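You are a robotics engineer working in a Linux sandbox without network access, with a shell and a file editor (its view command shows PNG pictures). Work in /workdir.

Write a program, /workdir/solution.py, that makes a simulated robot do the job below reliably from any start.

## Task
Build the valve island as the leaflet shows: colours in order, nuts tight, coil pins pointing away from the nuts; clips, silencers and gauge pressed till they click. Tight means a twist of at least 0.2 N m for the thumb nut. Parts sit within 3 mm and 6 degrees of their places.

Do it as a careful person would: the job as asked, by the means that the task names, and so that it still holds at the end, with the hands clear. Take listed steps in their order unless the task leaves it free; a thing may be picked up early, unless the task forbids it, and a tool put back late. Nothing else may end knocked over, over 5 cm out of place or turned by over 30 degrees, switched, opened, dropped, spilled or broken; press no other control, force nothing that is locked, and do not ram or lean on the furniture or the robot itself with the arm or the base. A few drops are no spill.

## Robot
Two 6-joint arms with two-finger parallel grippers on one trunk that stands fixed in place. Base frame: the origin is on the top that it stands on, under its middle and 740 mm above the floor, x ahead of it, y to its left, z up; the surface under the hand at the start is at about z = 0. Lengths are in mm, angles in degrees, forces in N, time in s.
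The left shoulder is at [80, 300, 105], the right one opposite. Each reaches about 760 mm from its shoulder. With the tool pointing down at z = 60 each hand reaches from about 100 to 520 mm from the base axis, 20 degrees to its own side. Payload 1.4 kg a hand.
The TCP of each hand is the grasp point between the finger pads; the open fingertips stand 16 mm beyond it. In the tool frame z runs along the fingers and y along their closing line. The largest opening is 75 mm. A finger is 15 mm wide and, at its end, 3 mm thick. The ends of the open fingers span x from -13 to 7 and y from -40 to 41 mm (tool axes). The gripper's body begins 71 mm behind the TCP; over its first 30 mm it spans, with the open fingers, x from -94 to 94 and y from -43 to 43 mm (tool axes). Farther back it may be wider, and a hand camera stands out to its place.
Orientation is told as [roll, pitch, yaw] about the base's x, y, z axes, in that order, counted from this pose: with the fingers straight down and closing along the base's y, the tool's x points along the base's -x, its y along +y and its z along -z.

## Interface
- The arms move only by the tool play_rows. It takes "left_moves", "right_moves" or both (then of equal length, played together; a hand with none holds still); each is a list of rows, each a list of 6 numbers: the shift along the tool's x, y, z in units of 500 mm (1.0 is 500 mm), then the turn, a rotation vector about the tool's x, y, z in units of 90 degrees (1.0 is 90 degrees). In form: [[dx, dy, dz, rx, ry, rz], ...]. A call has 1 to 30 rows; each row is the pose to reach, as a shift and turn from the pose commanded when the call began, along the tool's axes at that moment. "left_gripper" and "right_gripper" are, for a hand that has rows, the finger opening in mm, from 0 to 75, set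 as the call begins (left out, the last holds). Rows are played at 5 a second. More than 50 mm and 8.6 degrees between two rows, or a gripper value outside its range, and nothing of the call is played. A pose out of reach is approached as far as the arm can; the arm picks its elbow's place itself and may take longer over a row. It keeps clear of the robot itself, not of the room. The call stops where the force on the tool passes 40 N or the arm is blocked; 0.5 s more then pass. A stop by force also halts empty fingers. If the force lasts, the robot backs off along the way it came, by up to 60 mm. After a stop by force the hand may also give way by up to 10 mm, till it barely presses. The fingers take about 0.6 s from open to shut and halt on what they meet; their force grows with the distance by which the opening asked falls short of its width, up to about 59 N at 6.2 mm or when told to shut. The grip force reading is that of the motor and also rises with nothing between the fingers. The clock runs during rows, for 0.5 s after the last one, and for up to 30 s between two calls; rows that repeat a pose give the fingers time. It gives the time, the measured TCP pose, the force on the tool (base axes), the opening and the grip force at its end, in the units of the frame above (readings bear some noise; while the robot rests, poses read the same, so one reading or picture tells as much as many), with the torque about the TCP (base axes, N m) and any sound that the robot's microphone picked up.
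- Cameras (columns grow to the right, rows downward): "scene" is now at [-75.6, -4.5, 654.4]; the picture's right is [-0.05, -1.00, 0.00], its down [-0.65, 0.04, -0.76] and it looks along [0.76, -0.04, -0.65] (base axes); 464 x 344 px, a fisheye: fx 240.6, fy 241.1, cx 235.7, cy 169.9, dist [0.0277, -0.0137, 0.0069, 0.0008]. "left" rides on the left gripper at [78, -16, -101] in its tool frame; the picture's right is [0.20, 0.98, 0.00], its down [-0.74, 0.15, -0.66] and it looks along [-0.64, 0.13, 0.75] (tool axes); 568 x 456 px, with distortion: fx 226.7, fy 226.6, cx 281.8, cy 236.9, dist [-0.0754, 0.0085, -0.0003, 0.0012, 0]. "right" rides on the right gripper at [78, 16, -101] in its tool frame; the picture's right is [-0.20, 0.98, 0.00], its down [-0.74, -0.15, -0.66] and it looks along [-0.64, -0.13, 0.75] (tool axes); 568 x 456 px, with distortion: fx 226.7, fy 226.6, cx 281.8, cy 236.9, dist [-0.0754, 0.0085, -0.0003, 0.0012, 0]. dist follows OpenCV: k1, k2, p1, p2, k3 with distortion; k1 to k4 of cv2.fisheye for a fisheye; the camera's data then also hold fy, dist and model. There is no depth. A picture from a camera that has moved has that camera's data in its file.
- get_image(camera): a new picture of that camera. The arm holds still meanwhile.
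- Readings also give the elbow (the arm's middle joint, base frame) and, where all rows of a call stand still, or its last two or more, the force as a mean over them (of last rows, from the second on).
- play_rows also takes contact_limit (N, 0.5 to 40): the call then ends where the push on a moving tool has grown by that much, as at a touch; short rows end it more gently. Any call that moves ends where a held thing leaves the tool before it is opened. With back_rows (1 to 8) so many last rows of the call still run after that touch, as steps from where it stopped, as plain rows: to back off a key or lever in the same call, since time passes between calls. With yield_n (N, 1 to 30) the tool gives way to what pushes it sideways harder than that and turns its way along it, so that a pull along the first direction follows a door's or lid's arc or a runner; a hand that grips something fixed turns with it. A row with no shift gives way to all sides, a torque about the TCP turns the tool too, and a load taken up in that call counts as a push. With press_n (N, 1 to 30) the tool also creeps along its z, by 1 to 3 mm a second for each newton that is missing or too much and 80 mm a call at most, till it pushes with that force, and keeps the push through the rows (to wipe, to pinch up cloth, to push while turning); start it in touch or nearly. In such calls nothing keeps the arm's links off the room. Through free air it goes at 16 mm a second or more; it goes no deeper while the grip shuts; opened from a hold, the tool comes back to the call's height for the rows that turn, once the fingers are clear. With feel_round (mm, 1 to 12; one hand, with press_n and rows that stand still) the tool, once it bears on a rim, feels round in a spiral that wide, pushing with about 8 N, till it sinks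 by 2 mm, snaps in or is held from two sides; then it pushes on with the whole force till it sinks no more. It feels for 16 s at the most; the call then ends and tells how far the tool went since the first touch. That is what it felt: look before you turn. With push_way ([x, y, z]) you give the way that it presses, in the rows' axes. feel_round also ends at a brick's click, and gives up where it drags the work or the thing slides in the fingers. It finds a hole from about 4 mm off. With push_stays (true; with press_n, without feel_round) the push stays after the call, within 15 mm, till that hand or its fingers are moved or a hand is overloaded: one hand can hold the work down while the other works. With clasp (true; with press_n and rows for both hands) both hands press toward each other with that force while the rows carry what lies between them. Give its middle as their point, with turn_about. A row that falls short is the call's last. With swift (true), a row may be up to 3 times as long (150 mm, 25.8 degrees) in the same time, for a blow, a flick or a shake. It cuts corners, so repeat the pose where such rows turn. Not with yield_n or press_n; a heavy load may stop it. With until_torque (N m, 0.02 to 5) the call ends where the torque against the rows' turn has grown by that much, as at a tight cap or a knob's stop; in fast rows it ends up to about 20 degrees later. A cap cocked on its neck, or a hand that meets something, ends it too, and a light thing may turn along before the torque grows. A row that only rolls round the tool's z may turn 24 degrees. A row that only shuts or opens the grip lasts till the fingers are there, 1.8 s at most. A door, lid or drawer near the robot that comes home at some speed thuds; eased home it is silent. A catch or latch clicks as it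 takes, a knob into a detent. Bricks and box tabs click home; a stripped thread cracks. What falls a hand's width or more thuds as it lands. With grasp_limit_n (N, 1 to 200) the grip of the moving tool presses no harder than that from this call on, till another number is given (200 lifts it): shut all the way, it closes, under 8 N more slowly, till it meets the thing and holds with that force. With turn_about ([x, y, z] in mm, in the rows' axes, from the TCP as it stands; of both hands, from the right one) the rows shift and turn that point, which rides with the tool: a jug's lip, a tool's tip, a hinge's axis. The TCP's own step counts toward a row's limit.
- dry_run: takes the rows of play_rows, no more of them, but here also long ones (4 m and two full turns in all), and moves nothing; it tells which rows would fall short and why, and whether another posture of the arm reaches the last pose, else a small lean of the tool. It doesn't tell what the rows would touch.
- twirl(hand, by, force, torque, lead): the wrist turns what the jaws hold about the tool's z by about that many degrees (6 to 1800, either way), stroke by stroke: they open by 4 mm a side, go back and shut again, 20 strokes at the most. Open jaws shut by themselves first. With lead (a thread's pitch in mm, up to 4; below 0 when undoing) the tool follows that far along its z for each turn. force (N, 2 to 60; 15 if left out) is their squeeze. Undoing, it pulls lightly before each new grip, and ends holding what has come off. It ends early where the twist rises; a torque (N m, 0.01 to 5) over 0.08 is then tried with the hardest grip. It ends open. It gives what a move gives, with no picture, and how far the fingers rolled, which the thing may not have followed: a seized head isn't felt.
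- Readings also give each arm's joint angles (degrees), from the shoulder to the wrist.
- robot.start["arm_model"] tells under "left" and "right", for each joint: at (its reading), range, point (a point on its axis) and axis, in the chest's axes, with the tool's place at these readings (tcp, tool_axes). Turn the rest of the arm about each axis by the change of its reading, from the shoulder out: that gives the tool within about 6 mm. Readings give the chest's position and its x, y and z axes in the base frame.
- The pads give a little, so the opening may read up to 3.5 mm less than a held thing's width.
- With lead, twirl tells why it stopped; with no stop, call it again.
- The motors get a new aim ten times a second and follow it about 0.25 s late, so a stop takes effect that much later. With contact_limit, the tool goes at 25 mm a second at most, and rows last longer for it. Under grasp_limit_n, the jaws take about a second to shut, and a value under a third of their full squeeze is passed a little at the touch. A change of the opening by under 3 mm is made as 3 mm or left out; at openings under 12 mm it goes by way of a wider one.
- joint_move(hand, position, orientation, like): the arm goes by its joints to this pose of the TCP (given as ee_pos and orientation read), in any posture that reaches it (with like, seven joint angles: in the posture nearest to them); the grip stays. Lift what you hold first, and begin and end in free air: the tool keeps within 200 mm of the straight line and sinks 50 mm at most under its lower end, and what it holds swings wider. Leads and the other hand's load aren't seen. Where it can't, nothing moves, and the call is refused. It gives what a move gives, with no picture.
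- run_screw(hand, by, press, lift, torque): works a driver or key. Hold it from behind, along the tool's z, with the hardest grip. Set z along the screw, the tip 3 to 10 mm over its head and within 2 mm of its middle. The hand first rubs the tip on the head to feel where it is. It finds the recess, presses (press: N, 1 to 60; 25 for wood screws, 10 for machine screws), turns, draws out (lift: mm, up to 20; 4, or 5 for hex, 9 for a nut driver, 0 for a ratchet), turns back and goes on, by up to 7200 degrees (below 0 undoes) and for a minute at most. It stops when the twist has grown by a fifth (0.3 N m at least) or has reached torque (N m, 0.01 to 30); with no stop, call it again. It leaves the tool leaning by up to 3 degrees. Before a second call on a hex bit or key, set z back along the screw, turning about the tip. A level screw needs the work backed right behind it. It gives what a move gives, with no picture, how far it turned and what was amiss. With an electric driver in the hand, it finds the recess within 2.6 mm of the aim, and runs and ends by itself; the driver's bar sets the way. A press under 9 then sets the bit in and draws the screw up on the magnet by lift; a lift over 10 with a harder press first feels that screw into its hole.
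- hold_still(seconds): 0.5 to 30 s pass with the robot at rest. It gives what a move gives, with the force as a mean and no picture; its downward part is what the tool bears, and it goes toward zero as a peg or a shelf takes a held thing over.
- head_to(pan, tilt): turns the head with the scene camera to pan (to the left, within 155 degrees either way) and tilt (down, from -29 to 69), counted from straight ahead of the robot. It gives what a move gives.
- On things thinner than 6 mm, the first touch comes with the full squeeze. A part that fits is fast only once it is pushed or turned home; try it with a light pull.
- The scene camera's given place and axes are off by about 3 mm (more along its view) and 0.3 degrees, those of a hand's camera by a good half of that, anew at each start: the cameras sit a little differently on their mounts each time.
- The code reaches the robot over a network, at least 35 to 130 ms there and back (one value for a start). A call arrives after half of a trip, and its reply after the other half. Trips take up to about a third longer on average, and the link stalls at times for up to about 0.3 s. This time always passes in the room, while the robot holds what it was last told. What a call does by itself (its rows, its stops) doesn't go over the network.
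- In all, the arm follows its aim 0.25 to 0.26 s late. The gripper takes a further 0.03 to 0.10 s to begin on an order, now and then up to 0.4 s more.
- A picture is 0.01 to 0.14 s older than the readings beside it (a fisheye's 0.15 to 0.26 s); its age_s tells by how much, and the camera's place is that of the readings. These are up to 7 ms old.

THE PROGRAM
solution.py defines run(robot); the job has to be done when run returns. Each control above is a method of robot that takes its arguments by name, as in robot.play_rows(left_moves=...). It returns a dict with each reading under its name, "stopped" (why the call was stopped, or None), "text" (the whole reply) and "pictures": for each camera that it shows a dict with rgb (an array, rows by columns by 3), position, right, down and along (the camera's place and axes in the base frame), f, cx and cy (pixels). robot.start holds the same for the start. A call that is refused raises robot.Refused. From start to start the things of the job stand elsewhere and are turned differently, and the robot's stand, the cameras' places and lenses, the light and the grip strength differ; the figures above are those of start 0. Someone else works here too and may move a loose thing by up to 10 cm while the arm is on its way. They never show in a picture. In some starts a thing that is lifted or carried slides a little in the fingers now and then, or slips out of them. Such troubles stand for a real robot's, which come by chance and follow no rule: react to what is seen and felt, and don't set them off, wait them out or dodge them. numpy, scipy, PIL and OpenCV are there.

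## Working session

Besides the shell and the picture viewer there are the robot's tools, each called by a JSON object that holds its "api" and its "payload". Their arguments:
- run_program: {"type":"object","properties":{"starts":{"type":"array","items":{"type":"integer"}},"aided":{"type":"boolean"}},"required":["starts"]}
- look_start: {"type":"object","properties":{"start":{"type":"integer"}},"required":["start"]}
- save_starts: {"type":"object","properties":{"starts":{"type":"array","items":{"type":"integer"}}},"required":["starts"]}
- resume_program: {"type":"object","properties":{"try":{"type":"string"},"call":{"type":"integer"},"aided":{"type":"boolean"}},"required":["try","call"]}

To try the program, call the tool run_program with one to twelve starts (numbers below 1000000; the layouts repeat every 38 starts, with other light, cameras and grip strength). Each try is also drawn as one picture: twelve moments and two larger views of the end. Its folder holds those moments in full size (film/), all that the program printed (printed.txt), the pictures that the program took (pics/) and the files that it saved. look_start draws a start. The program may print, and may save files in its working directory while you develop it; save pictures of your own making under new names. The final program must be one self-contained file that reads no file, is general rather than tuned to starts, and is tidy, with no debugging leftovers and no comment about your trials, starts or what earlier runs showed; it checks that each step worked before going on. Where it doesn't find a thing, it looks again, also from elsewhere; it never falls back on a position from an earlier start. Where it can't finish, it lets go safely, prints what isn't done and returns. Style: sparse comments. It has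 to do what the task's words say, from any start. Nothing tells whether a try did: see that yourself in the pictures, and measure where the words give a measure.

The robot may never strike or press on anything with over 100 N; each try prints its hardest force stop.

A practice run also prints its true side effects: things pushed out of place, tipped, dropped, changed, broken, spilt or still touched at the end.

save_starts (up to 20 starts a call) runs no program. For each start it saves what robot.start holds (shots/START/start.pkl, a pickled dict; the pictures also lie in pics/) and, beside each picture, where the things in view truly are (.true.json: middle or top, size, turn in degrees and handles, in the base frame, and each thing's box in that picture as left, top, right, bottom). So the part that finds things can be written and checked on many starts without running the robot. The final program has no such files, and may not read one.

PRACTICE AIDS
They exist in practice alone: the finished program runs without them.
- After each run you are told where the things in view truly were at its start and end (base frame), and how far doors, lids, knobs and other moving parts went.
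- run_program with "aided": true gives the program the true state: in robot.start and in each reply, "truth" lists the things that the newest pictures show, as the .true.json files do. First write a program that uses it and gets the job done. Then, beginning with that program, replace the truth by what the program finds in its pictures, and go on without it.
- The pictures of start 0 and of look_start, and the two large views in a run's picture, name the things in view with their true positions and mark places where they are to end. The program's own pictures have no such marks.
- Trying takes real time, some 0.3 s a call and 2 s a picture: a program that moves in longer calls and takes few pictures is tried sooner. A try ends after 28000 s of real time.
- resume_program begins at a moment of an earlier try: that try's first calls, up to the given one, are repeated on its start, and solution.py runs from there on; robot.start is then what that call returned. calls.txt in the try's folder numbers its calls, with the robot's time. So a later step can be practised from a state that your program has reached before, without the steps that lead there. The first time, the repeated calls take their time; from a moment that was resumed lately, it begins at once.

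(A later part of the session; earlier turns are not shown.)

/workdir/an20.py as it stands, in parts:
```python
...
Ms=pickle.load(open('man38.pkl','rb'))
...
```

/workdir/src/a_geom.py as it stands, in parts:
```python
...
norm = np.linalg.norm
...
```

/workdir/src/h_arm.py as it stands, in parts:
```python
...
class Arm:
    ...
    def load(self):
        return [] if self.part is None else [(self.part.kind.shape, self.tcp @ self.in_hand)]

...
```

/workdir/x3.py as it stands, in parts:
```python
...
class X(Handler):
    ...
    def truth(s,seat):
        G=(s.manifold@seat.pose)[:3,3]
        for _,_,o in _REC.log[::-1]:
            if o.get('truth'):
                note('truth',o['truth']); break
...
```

```bash
cd /workdir && for s in 0 1 2 4 5 6 7; do echo "=== $s"; cat runs/013_start$s/printed.txt | head -5; grep -c . runs/013_start$s/trace.txt; grep -E "TROUBLE|REFUSED|FAIL|thud|\+" runs/013_start$s/trace.txt | cut -c1-150 | head -40; done
```

```text
=== 0
Stopped: no silencer could be picked up. Not done: silencer in port 2, gauge in port 3.
done 17 troubles 9 calls 1305 real 6370 cpu 1401
355
1574 #946  +search clip
1694 #1025  +take_again silencer
1995 #1092 TROUBLE no silencer could be picked up fetch
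1995 #1092  +recover 
2004 #1093  +relocate 
2006 #1096  +look_on silencer
2019 #1100  +take_again silencer
2030 #1106  grasp FAIL right lean -10 w 39.6 17.6 39.6  fit 0.35 [-0.4 0.2 -0.3] off 
2030 #1106 TROUBLE the silencer in port 2 could not be gripped again take_again
2030 #1106  +recover 
2033 #1107  +relocate 
2035 #1110  +look_on silencer
2277 #1148 TROUBLE no silencer could be picked up fetch
2277 #1148  +recover 
2292 #1149  +relocate 
2294 #1152  +look_on silencer
2476 #1191 TROUBLE no silencer could be picked up fetch
2476 #1191  +recover 
2484 #1192  +relocate 
2486 #1195  +look_on silencer
2634 #1225 TROUBLE no silencer could be picked up fetch
2634 #1225  +recover 
2642 #1226  +relocate 
2644 #1229  +look_on silencer
2771 #1251 TROUBLE no silencer could be picked up fetch
2771 #1251  +recover 
2778 #1252  +relocate 
2781 #1255  +look_on silencer
2935 #1277 TROUBLE no silencer could be picked up fetch
2935 #1277  +recover 
2944 #1278  +relocate 
2946 #1281  +look_on silencer
3093 #1303 TROUBLE no silencer could be picked up fetch
3093 #1303 TROUBLE no silencer could be picked up mount
=== 1
done 19 troubles 2 calls 1557 real 4293 cpu 350
266
111 #112  +set_aside silver valve
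345 #448  grasp FAIL right lean 10 w 53.7 32.0 54.0  fit 0.12 [-0.4 0.4 -0.5] off 
380 #600 TROUBLE the right arm fell short heed<play<follow<travel<grasp
380 #600  +recover 
387 #603  +relocate 
389 #606  +look_on silver valve
417 #682 TROUBLE the right arm fell short heed<play<follow<travel<grasp
417 #682  +recover 
431 #686  +relocate 
433 #689  +look_on silver valve
1833 #1447  +take_again silencer
1934 #1516  +take_again silencer
=== 2
Stopped: the left hand gets no view. Not done: silver valve on station 4, thumb nut on station 1, thumb nut on station 2, thumb nut on station 3, thumb nut on station 4, black coil on station 1, green coil on station 2, green coil on station 3, black coil on station 4, clip on station 1, clip on station 2, clip on station 3, clip on station 4, silencer in port 1, silencer in port 2, gauge in port 3.
done 3 troubles 9 calls 14500 real 9020 cpu 759
118
378 #847  grasp FAIL right lean -45 w 66.0 32.0 66.0 ROUGH fit 0.19 [-0.3 -0.3 1.6] off 
428 #1161  grasp FAIL right lean 50 w 43.9 9.8 43.8 ROUGH fit 0.10 [0.5 -3.0 0.1] off 
1143 #5816 TROUBLE no silver valve could be picked up fetch
1143 #5816  +recover 
1147 #5817  +relocate 
1150 #5820  +look_on silver valve
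1526 #8279  grasp FAIL right lean -60 w 66.0 32.0 66.0 ROUGH fit 0.25 [-1.0 0.2 0.8] off 
2078 #11922 TROUBLE no silver valve could be picked up fetch
2078 #11922  +recover 
2085 #11923  +relocate 
2088 #11926  +look_on silver valve
2212 #12659 TROUBLE the left hand gets no view look_at<inspect
2212 #12659  +recover 
2212 #12659  +relocate 
2214 #12662  +look_on silver valve
2226 #13026 TROUBLE the left hand gets no view look_at<inspect
2226 #13026  +recover 
2278 #13027  +relocate 
2280 #13030  +look_on silver valve
2291 #13394 TROUBLE the left hand gets no view look_at<inspect
2291 #13394  +recover 
2344 #13395  +relocate 
2346 #13398  +look_on silver valve
2358 #13762 TROUBLE the left hand gets no view look_at<inspect
2358 #13762  +recover 
2410 #13763  +relocate 
2412 #13766  +look_on silver valve
2424 #14130 TROUBLE the left hand gets no view look_at<inspect
2424 #14130  +recover 
2476 #14131  +relocate 
2478 #14134  +look_on silver valve
2491 #14498 TROUBLE the left hand gets no view look_at<inspect
2491 #14498 TROUBLE the left hand gets no view mount
=== 4
done 19 troubles 4 calls 1471 real 4586 cpu 385
302
1150 #726 TROUBLE the left arm fell short heed<play<follow<travel<grasp
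1150 #726  +recover 
1158 #729  +relocate 
1161 #753  +look_on black coil
1186 #758 TROUBLE the left arm fell short heed<play<follow<travel<grasp
1186 #758  +recover 
1195 #761  +relocate 
1197 #785  +look_on black coil
1222 #790 TROUBLE the left arm fell short heed<play<follow<travel<grasp
1222 #790  +recover 
1230 #793  +relocate 
1233 #817  +look_on black coil
1380 #897  +search green coil
1587 #1029  grasp FAIL left lean -10 w 41.8 20 42  fit 0.95 [-2.1 1.3 -0.9] off 
1839 #1262  +take_again silencer
1876 #1279  +look_on silencer
1900 #1292  grasp FAIL right lean -10 w 40.0 17.6 39.6  fit 0.61 [2.2 -3.4 2.3] off 
1998 #1366  +take_again silencer
2127 #1428 TROUBLE the gauge in port 3 does not go in enter
2127 #1428  +recover 
2130 #1430  +put_away right
2145 #1437  +relocate 
2148 #1440  +look_on gauge
=== 5
done 19 troubles 2 calls 1167 real 3925 cpu 363
280
122 #76  +set_aside silver valve
122 #88  +set_aside black coil
772 #391 TROUBLE stopped in row 5 (left hand): the held thing left the tool;  heed<play<follow<travel<enter
772 #391  +recover 
784 #396  +relocate 
787 #399  +look_on thumb nut
810 #409 TROUBLE no free way for the left arm route<travel<enter
810 #409  +recover 
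815 #411  +put_away left
842 #420  +relocate 
845 #423  +look_on thumb nut
1605 #849  grasp FAIL right lean -10 w 53.6 20 54 ROUGH fit 0.00 [0.0 0.0 0.0] off 
1656 #878  +take_again clip
1699 #927  grasp FAIL right lean 0 w 39.8 17.6 39.6  fit 0.00 [0.0 0.0 0.0] off 
1788 #1017  +take_again silencer
1906 #1088  +take_again silencer
=== 6
done 19 troubles 4 calls 1460 real 4447 cpu 384
301
112 #58  +set_aside silver valve
1527 #745  +set_aside silver valve
1542 #757  +search clip
1569 #780  +set_aside silver valve
1873 #1116  +take_again silencer
1982 #1222 TROUBLE the right arm fell short heed<play<follow<lay_down
1982 #1222  +recover 
1985 #1224  +put_away right
2006 #1233  +relocate 
2008 #1236  +look_on silencer
2076 #1296 TROUBLE the right arm fell short heed<play<follow<grasp
2076 #1296  +recover 
2085 #1299  +relocate 
2087 #1302  +look_on silencer
2196 #1368 TROUBLE the right arm fell short heed<play<press
2198 #1370 TROUBLE the right arm fell short heed<play<follow<rise<let_go<release<fit
2198 #1370  +recover 
2206 #1373  +relocate 
2208 #1376  +look_on silencer
2218 #1378  +take_again silencer
=== 7
done 19 troubles 2 calls 1885 real 4531 cpu 341
267
115 #115  +set_aside silencer
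803 #442 TROUBLE the thumb nut on station 3 is not in the fingers turn
806 #444  +recover 
813 #445  +relocate 
815 #448  +look_on thumb nut
822 #450  +take_again thumb nut
1411 #881  grasp FAIL right lean 35 w 74.4 44.2 75 ROUGH fit 0.61 [1.4 1.4 -0.1] off 
1882 #1459  +take_again silencer
1948 #1532 TROUBLE the right arm fell short heed<play<follow<travel<lay_down
1948 #1532  +recover 
1950 #1534  +put_away right
1970 #1542  +relocate 
1972 #1545  +look_on silencer
2080 #1620  +take_again silencer
```

```bash
cd /workdir && cat > an40.py <<'E'
import pickle,sys,collections
for s in sys.argv[1:]:
    log,notes=pickle.load(open(f'runs/{s}/log.pkl','rb'))
    c=collections.Counter(n for n,_,_ in log)
    t=collections.Counter(); last=0; rows=0
    for n,k,o in log:
        if 'time' in o:
            t[n]+=o['time']-last; last=o['time']
        if n=='play_rows': rows+=len(k.get('left_moves') or k.get('right_moves'))
    print(s,dict(c),{k:round(v) for k,v in t.items()},'rows',rows, 'rows time',rows/5)
E
python an40.py 013_start{0,1,2,4,5,6,7}
```

```text
013_start0 {'start': 1, 'head_to': 13, 'hold_still': 13, 'get_image': 262, 'joint_move': 2, 'play_rows': 619, 'dry_run': 395} {'start': 0, 'head_to': 23, 'hold_still': 14, 'joint_move': 16, 'play_rows': 3049} rows 6129 rows time 1225.8
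013_start1 {'start': 1, 'head_to': 6, 'hold_still': 6, 'get_image': 179, 'joint_move': 6, 'play_rows': 608, 'dry_run': 751} {'start': 0, 'head_to': 11, 'hold_still': 6, 'joint_move': 19, 'play_rows': 2007} rows 6237 rows time 1247.4
013_start2 {'start': 1, 'head_to': 11, 'hold_still': 11, 'get_image': 91, 'joint_move': 2, 'play_rows': 155, 'dry_run': 14229} {'start': 0, 'head_to': 17, 'hold_still': 12, 'joint_move': 17, 'play_rows': 2498} rows 1623 rows time 324.6
013_start4 {'start': 1, 'head_to': 10, 'hold_still': 10, 'get_image': 204, 'joint_move': 5, 'play_rows': 625, 'dry_run': 616} {'start': 0, 'head_to': 19, 'hold_still': 11, 'joint_move': 18, 'play_rows': 2173} rows 6682 rows time 1336.4
013_start5 {'start': 1, 'head_to': 6, 'hold_still': 6, 'get_image': 190, 'joint_move': 5, 'play_rows': 591, 'dry_run': 368} {'start': 0, 'head_to': 11, 'hold_still': 6, 'joint_move': 23, 'play_rows': 1948} rows 6322 rows time 1264.4
013_start6 {'start': 1, 'head_to': 9, 'hold_still': 9, 'get_image': 210, 'joint_move': 6, 'play_rows': 655, 'dry_run': 570} {'start': 0, 'head_to': 17, 'hold_still': 10, 'joint_move': 20, 'play_rows': 2270} rows 6866 rows time 1373.2
013_start7 {'start': 1, 'head_to': 6, 'hold_still': 6, 'get_image': 181, 'joint_move': 5, 'play_rows': 591, 'dry_run': 1095} {'start': 0, 'head_to': 12, 'hold_still': 7, 'joint_move': 17, 'play_rows': 2167} rows 6281 rows time 1256.2
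```

View /workdir/runs/013_start0/film.png

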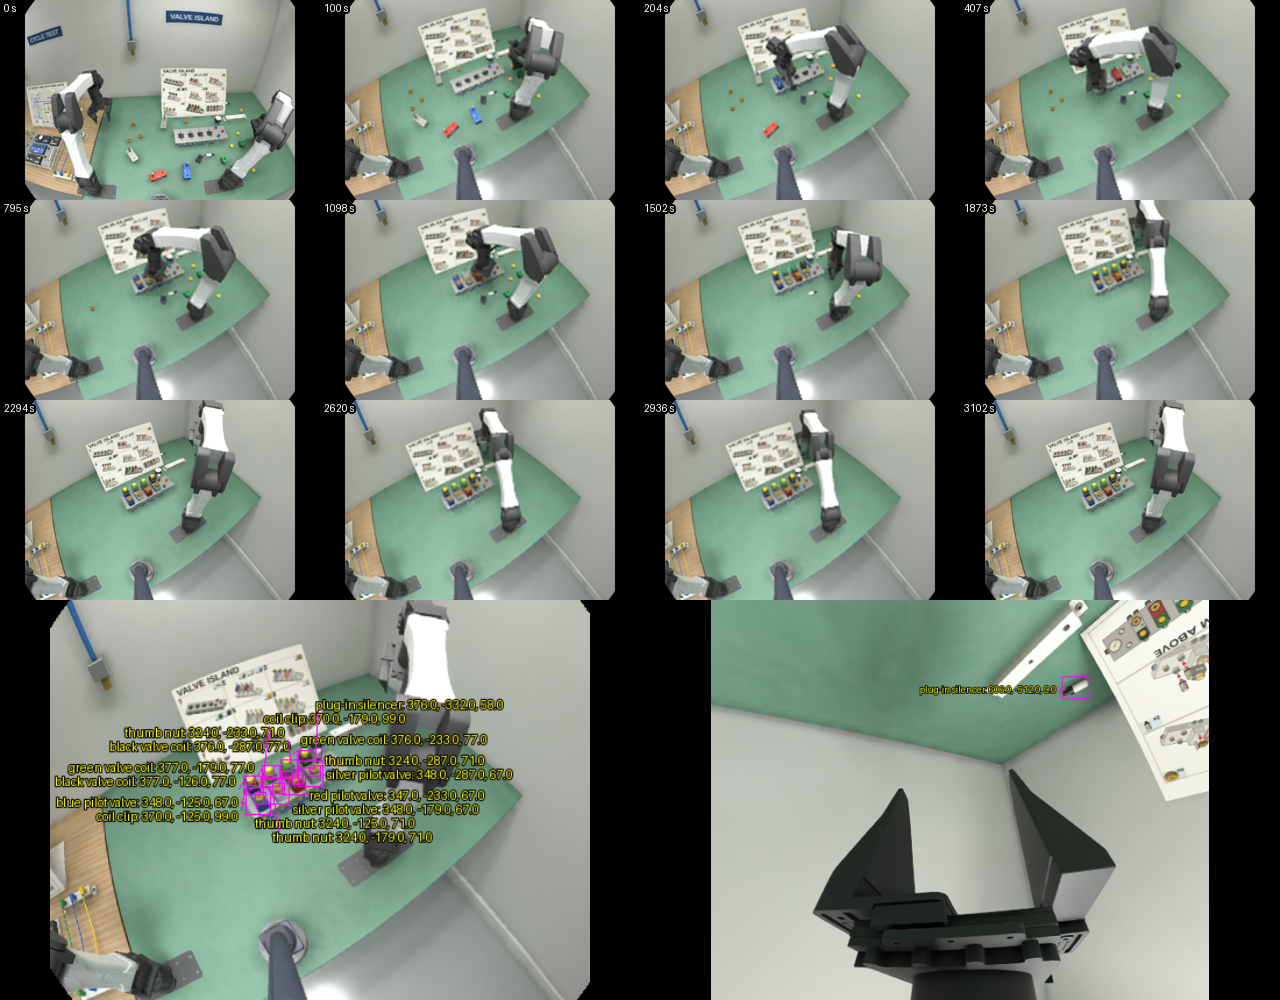

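```bash
cd /workdir && grep -n "" runs/013_start0/trace.txt | sed -n 215,290p | cut -c1-190; ls shots | wc -l; cat an20.py; cat dev.py tools.py
```

```text
215:1688 #1020   felt [-0.2 -1.9 4.0]
216:1688 #1021   m 0.74 0.73 [0.6 0.4 5.5] was [-0.2 -1.9 4.0] slid [-0.0 0.1 -0.3]
217:1694 #1025  on 0.73 [0.8 0.1 1.6 -0.3 -0.1 0.0]
218:1694 #1025  +take_again silencer
219:1712 #1032  grasp ok right lean -10 w 15.6 17.6 39.6  fit 0.74 [0.1 -1.5 -2.1] off [-0.1 -0.0 0.2]
220:1712 #1033   m 0.81 0.90 [-0.6 0.2 0.2] was [-0.0 -3.0 -0.4] slid [-0.2 -0.3 -0.8]
221:1722 #1038   > heard: snap
222:1723 #1039   pressed True [0.4 -1.5 -1.9] [4, 11, 16, 22, 26, 0]
223:1726 #1042  on 0.76 [0.4 -0.5 -2.1 0.3 0.1 0.0]
224:1726 #1042 DONE silencer in port 1 cpu 248
225:1726 #1042 == 17 silencer in port 2
226:1739 #1051  inspect right silencer [456.3 -449.3] ['silver valve r0 0.40']
227:1765 #1059  inspect right silencer [456.0 -585.6] []
228:1781 #1066  inspect right silencer [509.4 -324.0] ['silver valve r0 0.23']
229:1801 #1068  inspect right silencer [594.8 -502.9] ['silencer r0 0.65']
230:1812 #1070  inspect right silencer [508.8 -253.4] ['silver valve r1 0.41']
231:1839 #1072  inspect right silencer [511.0 -424.5] ['silver valve r1 0.45', 'silver valve r2 0.58']
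232:1856 #1074  inspect right silencer [600.5 -505.1] ['silencer r0 0.64']
233:1873 #1076  inspect right silencer [601.0 -503.4] ['silencer r0 0.68']
234:1886 #1078  inspect right silencer [512.6 -399.8] []
235:1904 #1080  inspect right silencer [512.7 -422.1] []
236:1926 #1082  inspect right silencer [603.7 -502.3] ['silencer r0 0.66']
237:1939 #1084  inspect right silencer [604.1 -504.4] ['silencer r0 0.66']
238:1951 #1086  inspect right silencer [511.4 -429.4] ['silver valve r1 0.53']
239:1967 #1088  inspect right silencer [602.0 -504.0] ['silencer r0 0.63']
240:1979 #1090  inspect right silencer [511.5 -424.3] ['silver valve r2 0.56']
241:1995 #1092  inspect right silencer [601.9 -505.3] ['silencer r0 0.64']
242:1995 #1092 TROUBLE no silencer could be picked up fetch
243:1995 #1092  +recover 
244:2004 #1093  +relocate 
245:2006 #1096  +look_on silencer
246:2015 #1098  on 0.83 None
247:2019 #1100  on 0.79 [-0.4 -0.2 -3.8 0.5 -0.6 0.0]
248:2019 #1100  +take_again silencer
249:2030 #1106  grasp FAIL right lean -10 w 39.6 17.6 39.6  fit 0.35 [-0.4 0.2 -0.3] off 
250:2030 #1106 TROUBLE the silencer in port 2 could not be gripped again take_again
251:2030 #1106  +recover 
252:2033 #1107  +relocate 
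253:2035 #1110  +look_on silencer
254:2044 #1112  on 0.83 None
255:2048 #1114  on 0.79 None
256:2055 #1116  inspect right silencer [511.5 -424.5] ['silver valve r2 0.49']
257:2076 #1118  inspect right silencer [602.1 -505.6] ['silencer r0 0.61']
258:2086 #1120  inspect right silencer [511.2 -422.5] ['silver valve r1 0.60']
259:2102 #1122  inspect right silencer [600.8 -502.7] ['silencer r0 0.61']
260:2113 #1124  inspect right silencer [528.6 -440.6] []
261:2127 #1126  inspect right silencer [600.8 -503.2] ['silencer r0 0.67']
262:2138 #1128  inspect right silencer [511.1 -424.0] ['silver valve r1 0.61']
263:2149 #1130  inspect right silencer [601.2 -504.6] ['silencer r0 0.61']
264:2161 #1132  inspect right silencer [511.1 -424.4] ['silver valve r2 0.55']
265:2176 #1134  inspect right silencer [600.7 -504.7] ['silencer r0 0.64']
266:2186 #1136  inspect right silencer [528.3 -442.5] []
267:2198 #1138  inspect right silencer [605.4 -500.7] ['silencer r0 0.66']
268:2215 #1140  inspect right silencer [601.9 -504.8] ['silencer r0 0.70']
269:2229 #1142  inspect right silencer [513.7 -422.9] ['silver valve r2 0.51']
270:2245 #1144  inspect right silencer [513.4 -311.7] ['silver valve r1 0.41']
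271:2266 #1146  inspect right silencer [605.5 -503.8] ['silencer r0 0.63']
272:2277 #1148  inspect right silencer [511.6 -413.4] ['silver valve r1 0.61']
273:2277 #1148 TROUBLE no silencer could be picked up fetch
274:2277 #1148  +recover 
275:2292 #1149  +relocate 
276:2294 #1152  +look_on silencer
277:2302 #1154  on 0.83 None
278:2306 #1156  on 0.78 None
279:2311 #1158  inspect right silencer [601.7 -502.6] ['silencer r0 0.62']
280:2323 #1160  inspect right silencer [511.5 -414.9] []
281:2341 #1162  inspect right silencer [601.0 -504.7] ['silencer r0 0.64']
282:2349 #1164  inspect right silencer [511.1 -424.2] ['silver valve r1 0.56']
283:2362 #1166  inspect right silencer [601.3 -505.0] ['silencer r0 0.63']
284:2375 #1175  inspect right silencer [455.3 -589.9] ['silver valve r0 0.44']
285:2385 #1177  inspect right silencer [510.6 -414.6] ['silver valve r1 0.61']
286:2399 #1179  inspect right silencer [600.1 -504.1] ['silencer r0 0.65']
287:2409 #1181  inspect right silencer [510.7 -423.2] []
288:2422 #1183  inspect right silencer [600.1 -503.4] ['silencer r0 0.65']
289:2438 #1185  inspect right silencer [601.5 -504.9] ['silencer r0 0.68']
290:2451 #1187  inspect right silencer [602.7 -500.4] ['silencer r0 0.70']
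38
from an14 import *
Ms=pickle.load(open('man38.pkl','rb'))
class R0:
    def __init__(s,n): s.start=load(n)
lean=lambda s:round(np.degrees(np.arcsin(s.tool[2,0])))
def setup(n,cls=Handler):
    W=cls(R0(n)); v=W.scene(); W.origin=Ms[n]; W.furnish([v]); W.furniture[1:]=[(RAIL,Ms[n]@shift(116,-280))]; W.unseen*=0
    W.mat=np.array([[-40,Ms[n][0,3]+390],[Ms[n][1,3]-598,Ms[n][1,3]+598]])
    W.take_stock(v); T=[Part(KN[NAME[a]],0,P) for a,P in truth(n)]
    for t in T:
        if t.kind is PLUG_SILENCER: t.pose=shift(*t.centre[:2])@rz(bearing(t.pose[:3,2]))@t.kind.rests[0]
    W.loose=T+[p for p in W.loose if p.quality>.5 and all(norm(p.centre-t.centre)>35 for t in T)]
    for a in W.arms: a.park=W.parking(a,45); a.reading=a.park.copy()
    return W
class Dry(Handler):
    s=''
    def travel(W,arm,q,opening=None,settle=False):
        Router(W,arm,(opening or arm.opening) if arm.part is None else arm.width).route(arm.q,q); arm.reading=q-arm.fault(q)
    def search(W,kind,around=None): raise Unfinished('-')
    def inspect(W,arm,part,like):
        arm.picture=lambda:None; W.look_at(arm,part.centre,like)
        for p in W.loose: p.seen_by=None
        part.seen_by=arm
    def pick(W,part,st,rough):
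        arm=st.arm; W.travel(arm,arm.solve(shift(0,0,LIFT)@st.tool),st.opening); W.loose.remove(part); arm.part,arm.in_hand,arm.width=part,inv(st.grip),st.width
        W.s+=f'{arm.name[0]}{lean(st)}'+(f'ROUGH{part.centre[:2].round()}'.replace(' ','') if rough else '')+(f'W{st.width:.0f}' if st.width!=part.kind.holds[0][2] else ''); return True
    def lay_down(W,st,rest):
        arm=st.arm; W.travel(arm,arm.solve(shift(0,0,LIFT)@st.tool)); W.loose.append(Part(arm.part.kind,rest,st.part_pose)); arm.part=None; arm.opening=st.opening; W.s+='+'
if __name__=='__main__':
  for n in map(int,sys.argv[1:]):
    t0=time.time(); W=setup(n,Dry); out=[]
    try: W.clear_ahead(SEATS[0])
    except Trouble as e: W.s+='!'+str(e).replace(' ','_')
    if W.s: out.append('ASIDE:'+W.s)
    for k,seat in enumerate(SEATS):
        W.s=''; W.island=seat.island
        try:
            st=W.fetch(seat); W.travel(st.arm,st.arm.solve(shift(0,0,seat.travel+8)@st.tool)); st.arm.opening=st.opening
        except Unfinished: W.s+='-'
        except Trouble as e:
            W.s+='!'+str(e).replace(' ','_'); P=[p for p in W.loose if p.kind is seat.kind]
            if P: W.s+=str(P[0].centre[:2].round()).replace(' ',''); W.loose.remove(P[0])
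        for a in W.arms: a.part=None
        if W.s and any(c in W.s for c in ('!','ROUGH','W')) or W.s.count('+')>1: out.append(f'{k}:'+W.s)
        if any(Router(W,a,a.opening).space(a.q,Router(W,a,75).low)<-3 for a in W.arms):
            for a in W.arms: a.reading=a.park.copy()
    print(n,'%.0fs'%(time.time()-t0),' '.join(out),flush=True)
import glob, sys
from tools import *
for f in sorted(glob.glob('/workdir/src/[a-y]_*.py')): exec(compile(open(f).read(),f,'exec'))
np.set_printoptions(precision=2,suppress=True,linewidth=200)
def draw(view,items,k=3,margin=15,flip=True,crop=True,rgb=None):
    """items: (shape,pose,others) or Fit"""
    im=up(np.clip(view.rgb if rgb is None else rgb,0,255).astype(np.uint8),k); allp=[]
    for it in items:
        if isinstance(it,Fit):
            if not hasattr(it,'edges'): continue
            px=view.pixels(apply(it.pose,it.edges.points)); g=it.good
        else:
            e=Edges(view,*it); px=e.pixels; g=np.ones(len(px))*.7
        allp.append(px)
        for p,q in zip(px,g): cv2.circle(im,tuple(np.rint(((p+.5)*k-.5)*4).astype(int)),4,(0,255,255) if q>.5 else (255,0,255),-1,cv2.LINE_AA,2)
    if crop and allp and len(np.concatenate(allp)):
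        p=np.concatenate(allp); a=np.maximum(p.min(0)-margin,0)*k; b=(p.max(0)+margin)*k
        im=im[int(a[1]):int(b[1]),int(a[0]):int(b[0])]
    return np.ascontiguousarray(im[::-1,::-1] if flip and not view.fisheye else im)
def bundle(make,par,views,poses,spread,fixed=(),reaches=(6,5,4,3,3,2,2,2),others=None,sig=3.):
    """fit shape parameters and one pose per view"""
    names=[k for k in par if k not in fixed]; par=dict(par); p0=dict(par); poses=list(poses); guess=list(poses); n=len(names)
    for reach in reaches:
        sh=make(par); shs=[make({**par,k:par[k]+1e-3}) for k in names]
        rows=[]
        for i,v in enumerate(views):
            ot=others[i] if others else ()
            poses[i]=Fit(v,sh,guess[i],spread,ot,(reach,),start=poses[i]).pose
            e=Edges(v,sh,poses[i],ot); off,tr=e.match(v,e.pixels,reach); eye=apply(inv(poses[i]),v.pose[:3,3])
            J=np.zeros((len(off),n+6*len(views)))
            for j,s in enumerate(shs):
                pts=s.outline(eye)[0]
                if len(pts)==len(sh.outline(eye)[0]): J[:,j]=((v.pixels(apply(poses[i],pts[e.ids]))-e.pixels)*e.normals).sum(1)*1e3
            for j,d in enumerate(np.eye(6)): J[:,n+6*i+j]=((v.pixels(apply(nudge(poses[i],.01*d),e.points))-e.pixels)*e.normals).sum(1)*100
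            rows.append((J,off,tr*e.weight))
        J,off,w0=[np.concatenate(x) for x in zip(*rows)]
        J[np.abs(J).max(1)>60]=0
        pr=np.r_[np.full(n,1/sig**2),np.tile(1/np.array(spread,float)**2,len(views))]
        dr=np.r_[[par[k]-p0[k] for k in names],np.concatenate([gap(g,p) for g,p in zip(guess,poses)])]
        st=np.zeros(J.shape[1])
        for width in np.linspace(reach,max(reach/3,.7),6):
            w=w0/(1+((off-J@st)/width)**2)**2/.25
            H=J.T@(w[:,None]*J)+np.diag(pr); st=np.linalg.solve(H,J.T@(w*off)-pr*dr)
        for j,k in enumerate(names): par[k]+=st[j]
        poses=[nudge(p,st[n+6*i:n+6*i+6]) for i,p in enumerate(poses)]
    sd=np.sqrt(np.diag(np.linalg.inv(H)))
    print('  '.join(f'{k}={par[k]:.2f}({sd[j]:.2f})' for j,k in enumerate(names)),'| med',np.median(np.abs(off-J@st)[w0>.3]).round(2))
    return par,poses
def gba(items,par,sig,reaches=(6,5,4,3,3,2,2,2),show=True):
    """items: list of (view, fn(par)->(shape,pose), names of parameters that matter, keep(points)->mask)"""
    names=list(par); par=dict(par); p0=dict(par)
    for reach in reaches:
        rows=[]
        for v,fn,use,keep in items:
            sh,T=fn(par); e=Edges(v,sh,T); off,tr=e.match(v,e.pixels,reach); J=np.zeros((len(off),len(names)))
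            n0=len(sh.outline(np.ones(3))[0])
            for k in use:
                s2,T2=fn({**par,k:par[k]+1e-3}); pts=s2.outline(apply(inv(T2),v.pose[:3,3]))[0]
                if len(pts)==n0: J[:,names.index(k)]=((v.pixels(apply(T2,pts[e.ids]))-e.pixels)*e.normals).sum(1)*1e3
            rows.append((J,off,tr*e.weight*(keep(e) if keep else 1)))
        J,off,w0=[np.concatenate(x) for x in zip(*rows)]
        pr=np.array([1/sig(k)**2 for k in names]); dr=np.array([par[k]-p0[k] for k in names]); st=np.zeros(len(names))
        for width in np.linspace(reach,max(reach/3,.7),6):
            w=w0/(1+((off-J@st)/width)**2)**2/.25
            H=J.T@(w[:,None]*J)+np.diag(pr); st=np.linalg.solve(H,J.T@(w*off)-pr*dr)
        for j,k in enumerate(names): par[k]+=st[j]
    sd=np.sqrt(np.diag(np.linalg.inv(H)))
    if show: print('  '.join(f'{k}={par[k]:.2f}({sd[j]:.2f})' for j,k in enumerate(names) if k[0]!='_'),'| med',np.median(np.abs(off-J@st)[w0>.3]).round(2))
    return par
def getlog(run):
    d=sorted(glob.glob(f'/workdir/runs/{run:03d}_*'))[0] if isinstance(run,int) else run
    log,notes=pickle.load(open(d+'/log.pkl','rb')); return log,notes
def unpack(o):
    o=dict(o)
    if o.get('pictures'): o['pictures']={k:{**p,'rgb':cv2.imdecode(p['rgb'],-1)} for k,p in o['pictures'].items()}
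    return o
import pickle, json, numpy as np, cv2
def load(n): return pickle.load(open(f'/workdir/shots/{n}/start.pkl','rb'))
def save(name,img): cv2.imwrite(f'/workdir/v/{name}.png',cv2.cvtColor(img,cv2.COLOR_RGB2BGR))
def up(img,k): return cv2.resize(img,None,fx=k,fy=k,interpolation=cv2.INTER_CUBIC)
def grid(ims,n):
    h=max(i.shape[0] for i in ims); w=max(i.shape[1] for i in ims)
    R=(len(ims)+n-1)//n
    o=np.zeros((R*h,n*w,3),np.uint8)
    for k,i in enumerate(ims): o[(k//n)*h:(k//n)*h+i.shape[0],(k%n)*w:(k%n)*w+i.shape[1]]=i
    return o
def plot(series,w=600,h=300,title='',line=False):
    im=np.full((h,w,3),255,np.uint8)
    xs=np.concatenate([np.asarray(s[0],float) for s in series]); ys=np.concatenate([np.asarray(s[1],float) for s in series])
    x0,x1,y0,y1=xs.min(),xs.max()+1e-9,ys.min(),ys.max()+1e-9
    f=lambda x,y:(int(45+(x-x0)/(x1-x0)*(w-55)),int(h-20-(y-y0)/(y1-y0)*(h-40)))
    for t in np.linspace(0,1,5):
        x=x0+t*(x1-x0); y=y0+t*(y1-y0)
        cv2.line(im,f(x,y0),f(x,y1),(225,)*3); cv2.line(im,f(x0,y),f(x1,y),(225,)*3)
        cv2.putText(im,'%.3g'%x,(f(x,y0)[0]-20,h-5),0,.35,(0,0,0)); cv2.putText(im,'%.3g'%y,(2,f(x0,y)[1]),0,.35,(0,0,0))
    cols=[(200,0,0),(0,0,220),(0,150,0),(200,120,0),(150,0,150),(0,150,150)]
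    for k,s in enumerate(series):
        pts=[f(x,y) for x,y in zip(s[0],s[1])]
        for p in pts: cv2.circle(im,p,2,cols[k%6],-1)
        if line: cv2.polylines(im,[np.array(pts)],False,cols[k%6])
    cv2.putText(im,title,(50,12),0,.45,(0,0,0))
    return im
```

```bash
cd /workdir && cat an14.py | head -30; cat > an41.py <<'E'
from an20 import *
for n in range(38):
    t=truth(n); M=Ms[n]
    feet=np.array([[60,300],[60,-300]])
    r=[(a.split()[-1],P[:2,3].round(),norm(P[:2,3]-feet,axis=1).min().round()) for a,P in t]
    print(n,len(t),M[:2,3].round(),'near',[(a,tuple(p),d) for a,p,d in r if d<175],'far',[(a,tuple(p),d) for a,p,d in r if d>480])
E
python an41.py | sed 's/np.float64//g; s/[()]//g; s/\.0//g'
```

```text
from tr import *
import time
NAME={'blue pilot valve':'blue valve','red pilot valve':'red valve','silver pilot valve':'silver valve','black valve coil':'black coil','green valve coil':'green coil','thumb nut':'thumb nut','coil clip':'clip','plug-in silencer':'silencer','pressure gauge':'gauge'}
KN={k.name:k for k in KINDS}
def check(F,found,n,tol):
    T=[Part(KN[NAME[a]],0,P) for a,P in truth(n)]; miss=[];extra=list(found);errs=[]
    for t in T:
        m=[p for p in found if norm(p.centre[:2]-t.centre[:2])<tol and p.kind is t.kind]
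        if m:
            if m[0] in extra: extra.remove(m[0])
            d=m[0].pose@inv(t.pose); dy=abs(turn_of(d)[2]) if not t.kind.turned else angle(m[0].pose[:3,2],t.pose[:3,2])
            errs.append((norm(m[0].centre[:2]-t.centre[:2]),dy,m[0].quality,m[0].rest,t.kind.name))
        elif F.sees(t)>.6: miss.append(f'{t.kind.name}{t.centre[:2].round()}')
    extra=[p for p in extra if not(p.kind.name in('gauge','silencer') and p.quality>.45 and all(norm(p.centre[:2]-t.centre[:2])>25 for t in T))]
    return miss,extra,errs
if __name__=='__main__':
  Ms=pickle.load(open('man38.pkl','rb')); E=[]; t0=time.time(); ims=[]
  for n in range(38):
    s=load(n); v=View(s['pictures']['scene']); M=Ms[n]; sc=[(MANIFOLD,M),(LEAFLET,find_leaflet(v,M).pose),(RAIL,M@shift(116,-280)),(STAND,np.eye(4))]
    for h,side in (('left',1),('right',-1)): sc+=arm_screens(side,chain(side,solve_joints(side,pose_from(s[h+'_ee_pos'],s[h+'_orientation']))),75)
    t=time.time(); F=Finder(v,sc,find_mat([v]),2000); found=F.parts(KINDS); t=time.time()-t
    miss,extra,errs=check(F,found,n,18); E+=errs
    if miss or extra: print(n,'%.1fs'%t,len(found),'miss',miss,'extra',[f'{p.kind.name}{p.centre[:2].round()}{p.quality:.2f}' for p in extra])
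    if n<4: ims.append(draw(v,[p.body for p in found],2,crop=False,rgb=v.rgb*(.55+.45*F.clear[...,None])))
  for k in KINDS:
    e=np.array([x[:3] for x in E if x[4]==k.name]); print(k.name,len(e),'pos',np.percentile(e[:,0],[50,95]),'yaw>20',(e[:,1]>20).sum(),'q',np.percentile(e[:,2],[0,10,50])) if len(e) else 0
  save('a',grid(ims,2)); print(time.time()-t0)
0 16 [ 344. -241.] near ['coil', 183, -327, 126] far ['clip', 524, -598, 551]
1 16 [346.  61.] near ['valve', 86, 169, 134, 'clip', 114, -136, 173] far ['nut', 587, 288, 527]
2 16 [349. 159.] near ['valve', 178, 220, 143, 'valve', 82, 425, 127] far ['nut', 562, 635, 604, 'silencer', 560, -120, 531]
3 16 [348. -38.] near ['coil', 199, -271, 142, 'valve', 182, 352, 133] far ['valve', 632, 239, 575, 'coil', 472, 46, 484]
4 16 [352. 160.] near ['coil', 127, -167, 149, 'coil', 138, 157, 163] far []
5 16 [346. -39.] near ['valve', 158, 156, 174, 'coil', 69, -140, 160] far ['clip', 606, -290, 546]
6 16 [ 344. -186.] near ['coil', 137, -167, 154] far ['coil', 538, -651, 593, 'valve', 552, 264, 493]
7 16 [341. -42.] near ['coil', 157, -312, 98] far ['valve', 623, 309, 563]
8 16 [ 346. -240.] near ['coil', 173, -170, 172, 'nut', 119, 142, 169] far ['coil', 455, -700, 562, 'valve', 532, 87, 518, 'clip', 597, -628, 629]
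9 16 [ 353. -234.] near ['coil', 128, -417, 135] far ['valve', 528, 174, 485, 'nut', 467, -6, 502]
10 16 [348.  57.] near ['clip', 193, -195, 169, 'nut', 221, 353, 169, 'clip', 159, -281, 101] far ['clip', 619, -340, 560]
11 16 [ 348. -244.] near ['coil', 187, -282, 128, 'silencer', 179, -404, 158] far ['nut', 486, 0, 521, 'clip', 644, -526, 626, 'clip', 543, -508, 526]
12 16 [ 299. -186.] near ['valve', 171, -217, 139, 'clip', 133, -387, 114, 'clip', 207, -348, 155, 'clip', 4, -355, 78] far ['clip', 467, -600, 506]
13 16 [ 356. -239.] near ['coil', 182, -214, 149, 'valve', 142, 156, 166, 'clip', 124, -432, 147] far ['coil', 630, -516, 610, 'valve', 509, 39, 519]
14 16 [348.  58.] near ['valve', 176, 207, 149, 'coil', 131, -198, 124, 'clip', 175, -313, 116] far ['nut', 572, 307, 512]
15 16 [ 357. -240.] near ['valve', 203, -219, 164, 'coil', 164, -398, 143] far ['valve', 590, 38, 591, 'nut', 481, -63, 483, 'clip', 498, -654, 563]
16 16 [352. 157.] near ['clip', 165, -268, 110, 'nut', 180, 245, 132] far []
17 16 [347.  59.] near ['clip', 179, -192, 161, 'clip', 154, -315, 95, 'nut', 178, 225, 140] far ['valve', 479, 17, 506]
18 16 [ 354. -239.] near ['coil', 203, -280, 144, 'clip', 133, -316, 75] far []
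19 16 [ 354. -232.] near ['valve', 120, -159, 153, 'valve', 186, -302, 126] far ['coil', 403, -637, 481, 'valve', 549, -19, 564, 'clip', 608, -585, 618]
20 16 [349. 162.] near ['coil', 108, -155, 153, 'nut', 131, 159, 158] far ['coil', 605, -117, 575]
21 16 [ 351. -136.] near ['coil', 229, -300, 169, 'valve', 113, -153, 156, 'nut', 230, 285, 171] far ['clip', 507, -489, 485, 'clip', 634, -421, 587]
22 16 [350. 159.] near ['valve', 165, 249, 117, 'valve', 99, 138, 167] far ['nut', 607, 389, 554, 'clip', 484, 11, 513, 'clip', 498, -32, 513]
23 16 [ 302. -191.] near ['valve', 150, 219, 121, 'coil', 86, -449, 151] far ['clip', 561, -470, 529, 'clip', 509, -479, 483]
24 16 [ 353. -241.] near ['coil', 197, -391, 165] far []
25 15 [352. -92.] near [] far []
26 15 [ 342. -243.] near ['coil', 81, -449, 151] far ['nut', 559, 57, 555, 'silencer', 496, -659, 565, 'gauge', 541, -543, 539]
27 16 [ 356. -235.] near ['coil', 148, -411, 142] far ['valve', 584, 25, 592]
28 16 [ 351. -241.] near ['coil', 176, -290, 116, 'clip', 150, -385, 124] far ['coil', 512, -501, 494, 'silencer', 627, -512, 605]
29 16 [ 356. -239.] near ['coil', 156, -270, 101] far ['valve', 623, 37, 621]
30 16 [ 347. -136.] near ['coil', 210, -220, 170, 'clip', 142, -300, 82, 'clip', 199, -334, 143] far ['coil', 607, -408, 558, 'coil', 539, -462, 506, 'nut', 463, 24, 488, 'nut', 611, 157, 569]
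31 16 [ 348. -135.] near ['coil', 60, -431, 131, 'coil', 199, -232, 154] far ['clip', 640, -438, 596]
32 16 [ 351. -240.] near ['coil', 164, -312, 104] far ['valve', 459, -26, 484]
33 16 [ 350. -140.] near ['coil', 142, -204, 126] far ['valve', 606, 204, 554, 'clip', 557, -449, 519]
34 16 [354. -38.] near ['coil', 157, -337, 104, 'clip', 113, -244, 77, 'nut', 149, 160, 166, 'clip', 226, -271, 169, 'nut', 176, 244, 129] far ['valve', 554, 277, 495]
35 16 [345. -33.] near ['clip', 224, -259, 169] far ['valve', 458, 10, 492, 'nut', 575, 231, 520]
36 16 [ 351. -234.] near ['valve', 168, -308, 108, 'coil', 128, -441, 156, 'nut', 115, -189, 124] far []
37 16 [ 348. -143.] near ['coil', 70, -451, 151, 'clip', 163, -210, 137, 'clip', 231, -272, 173] far []
```

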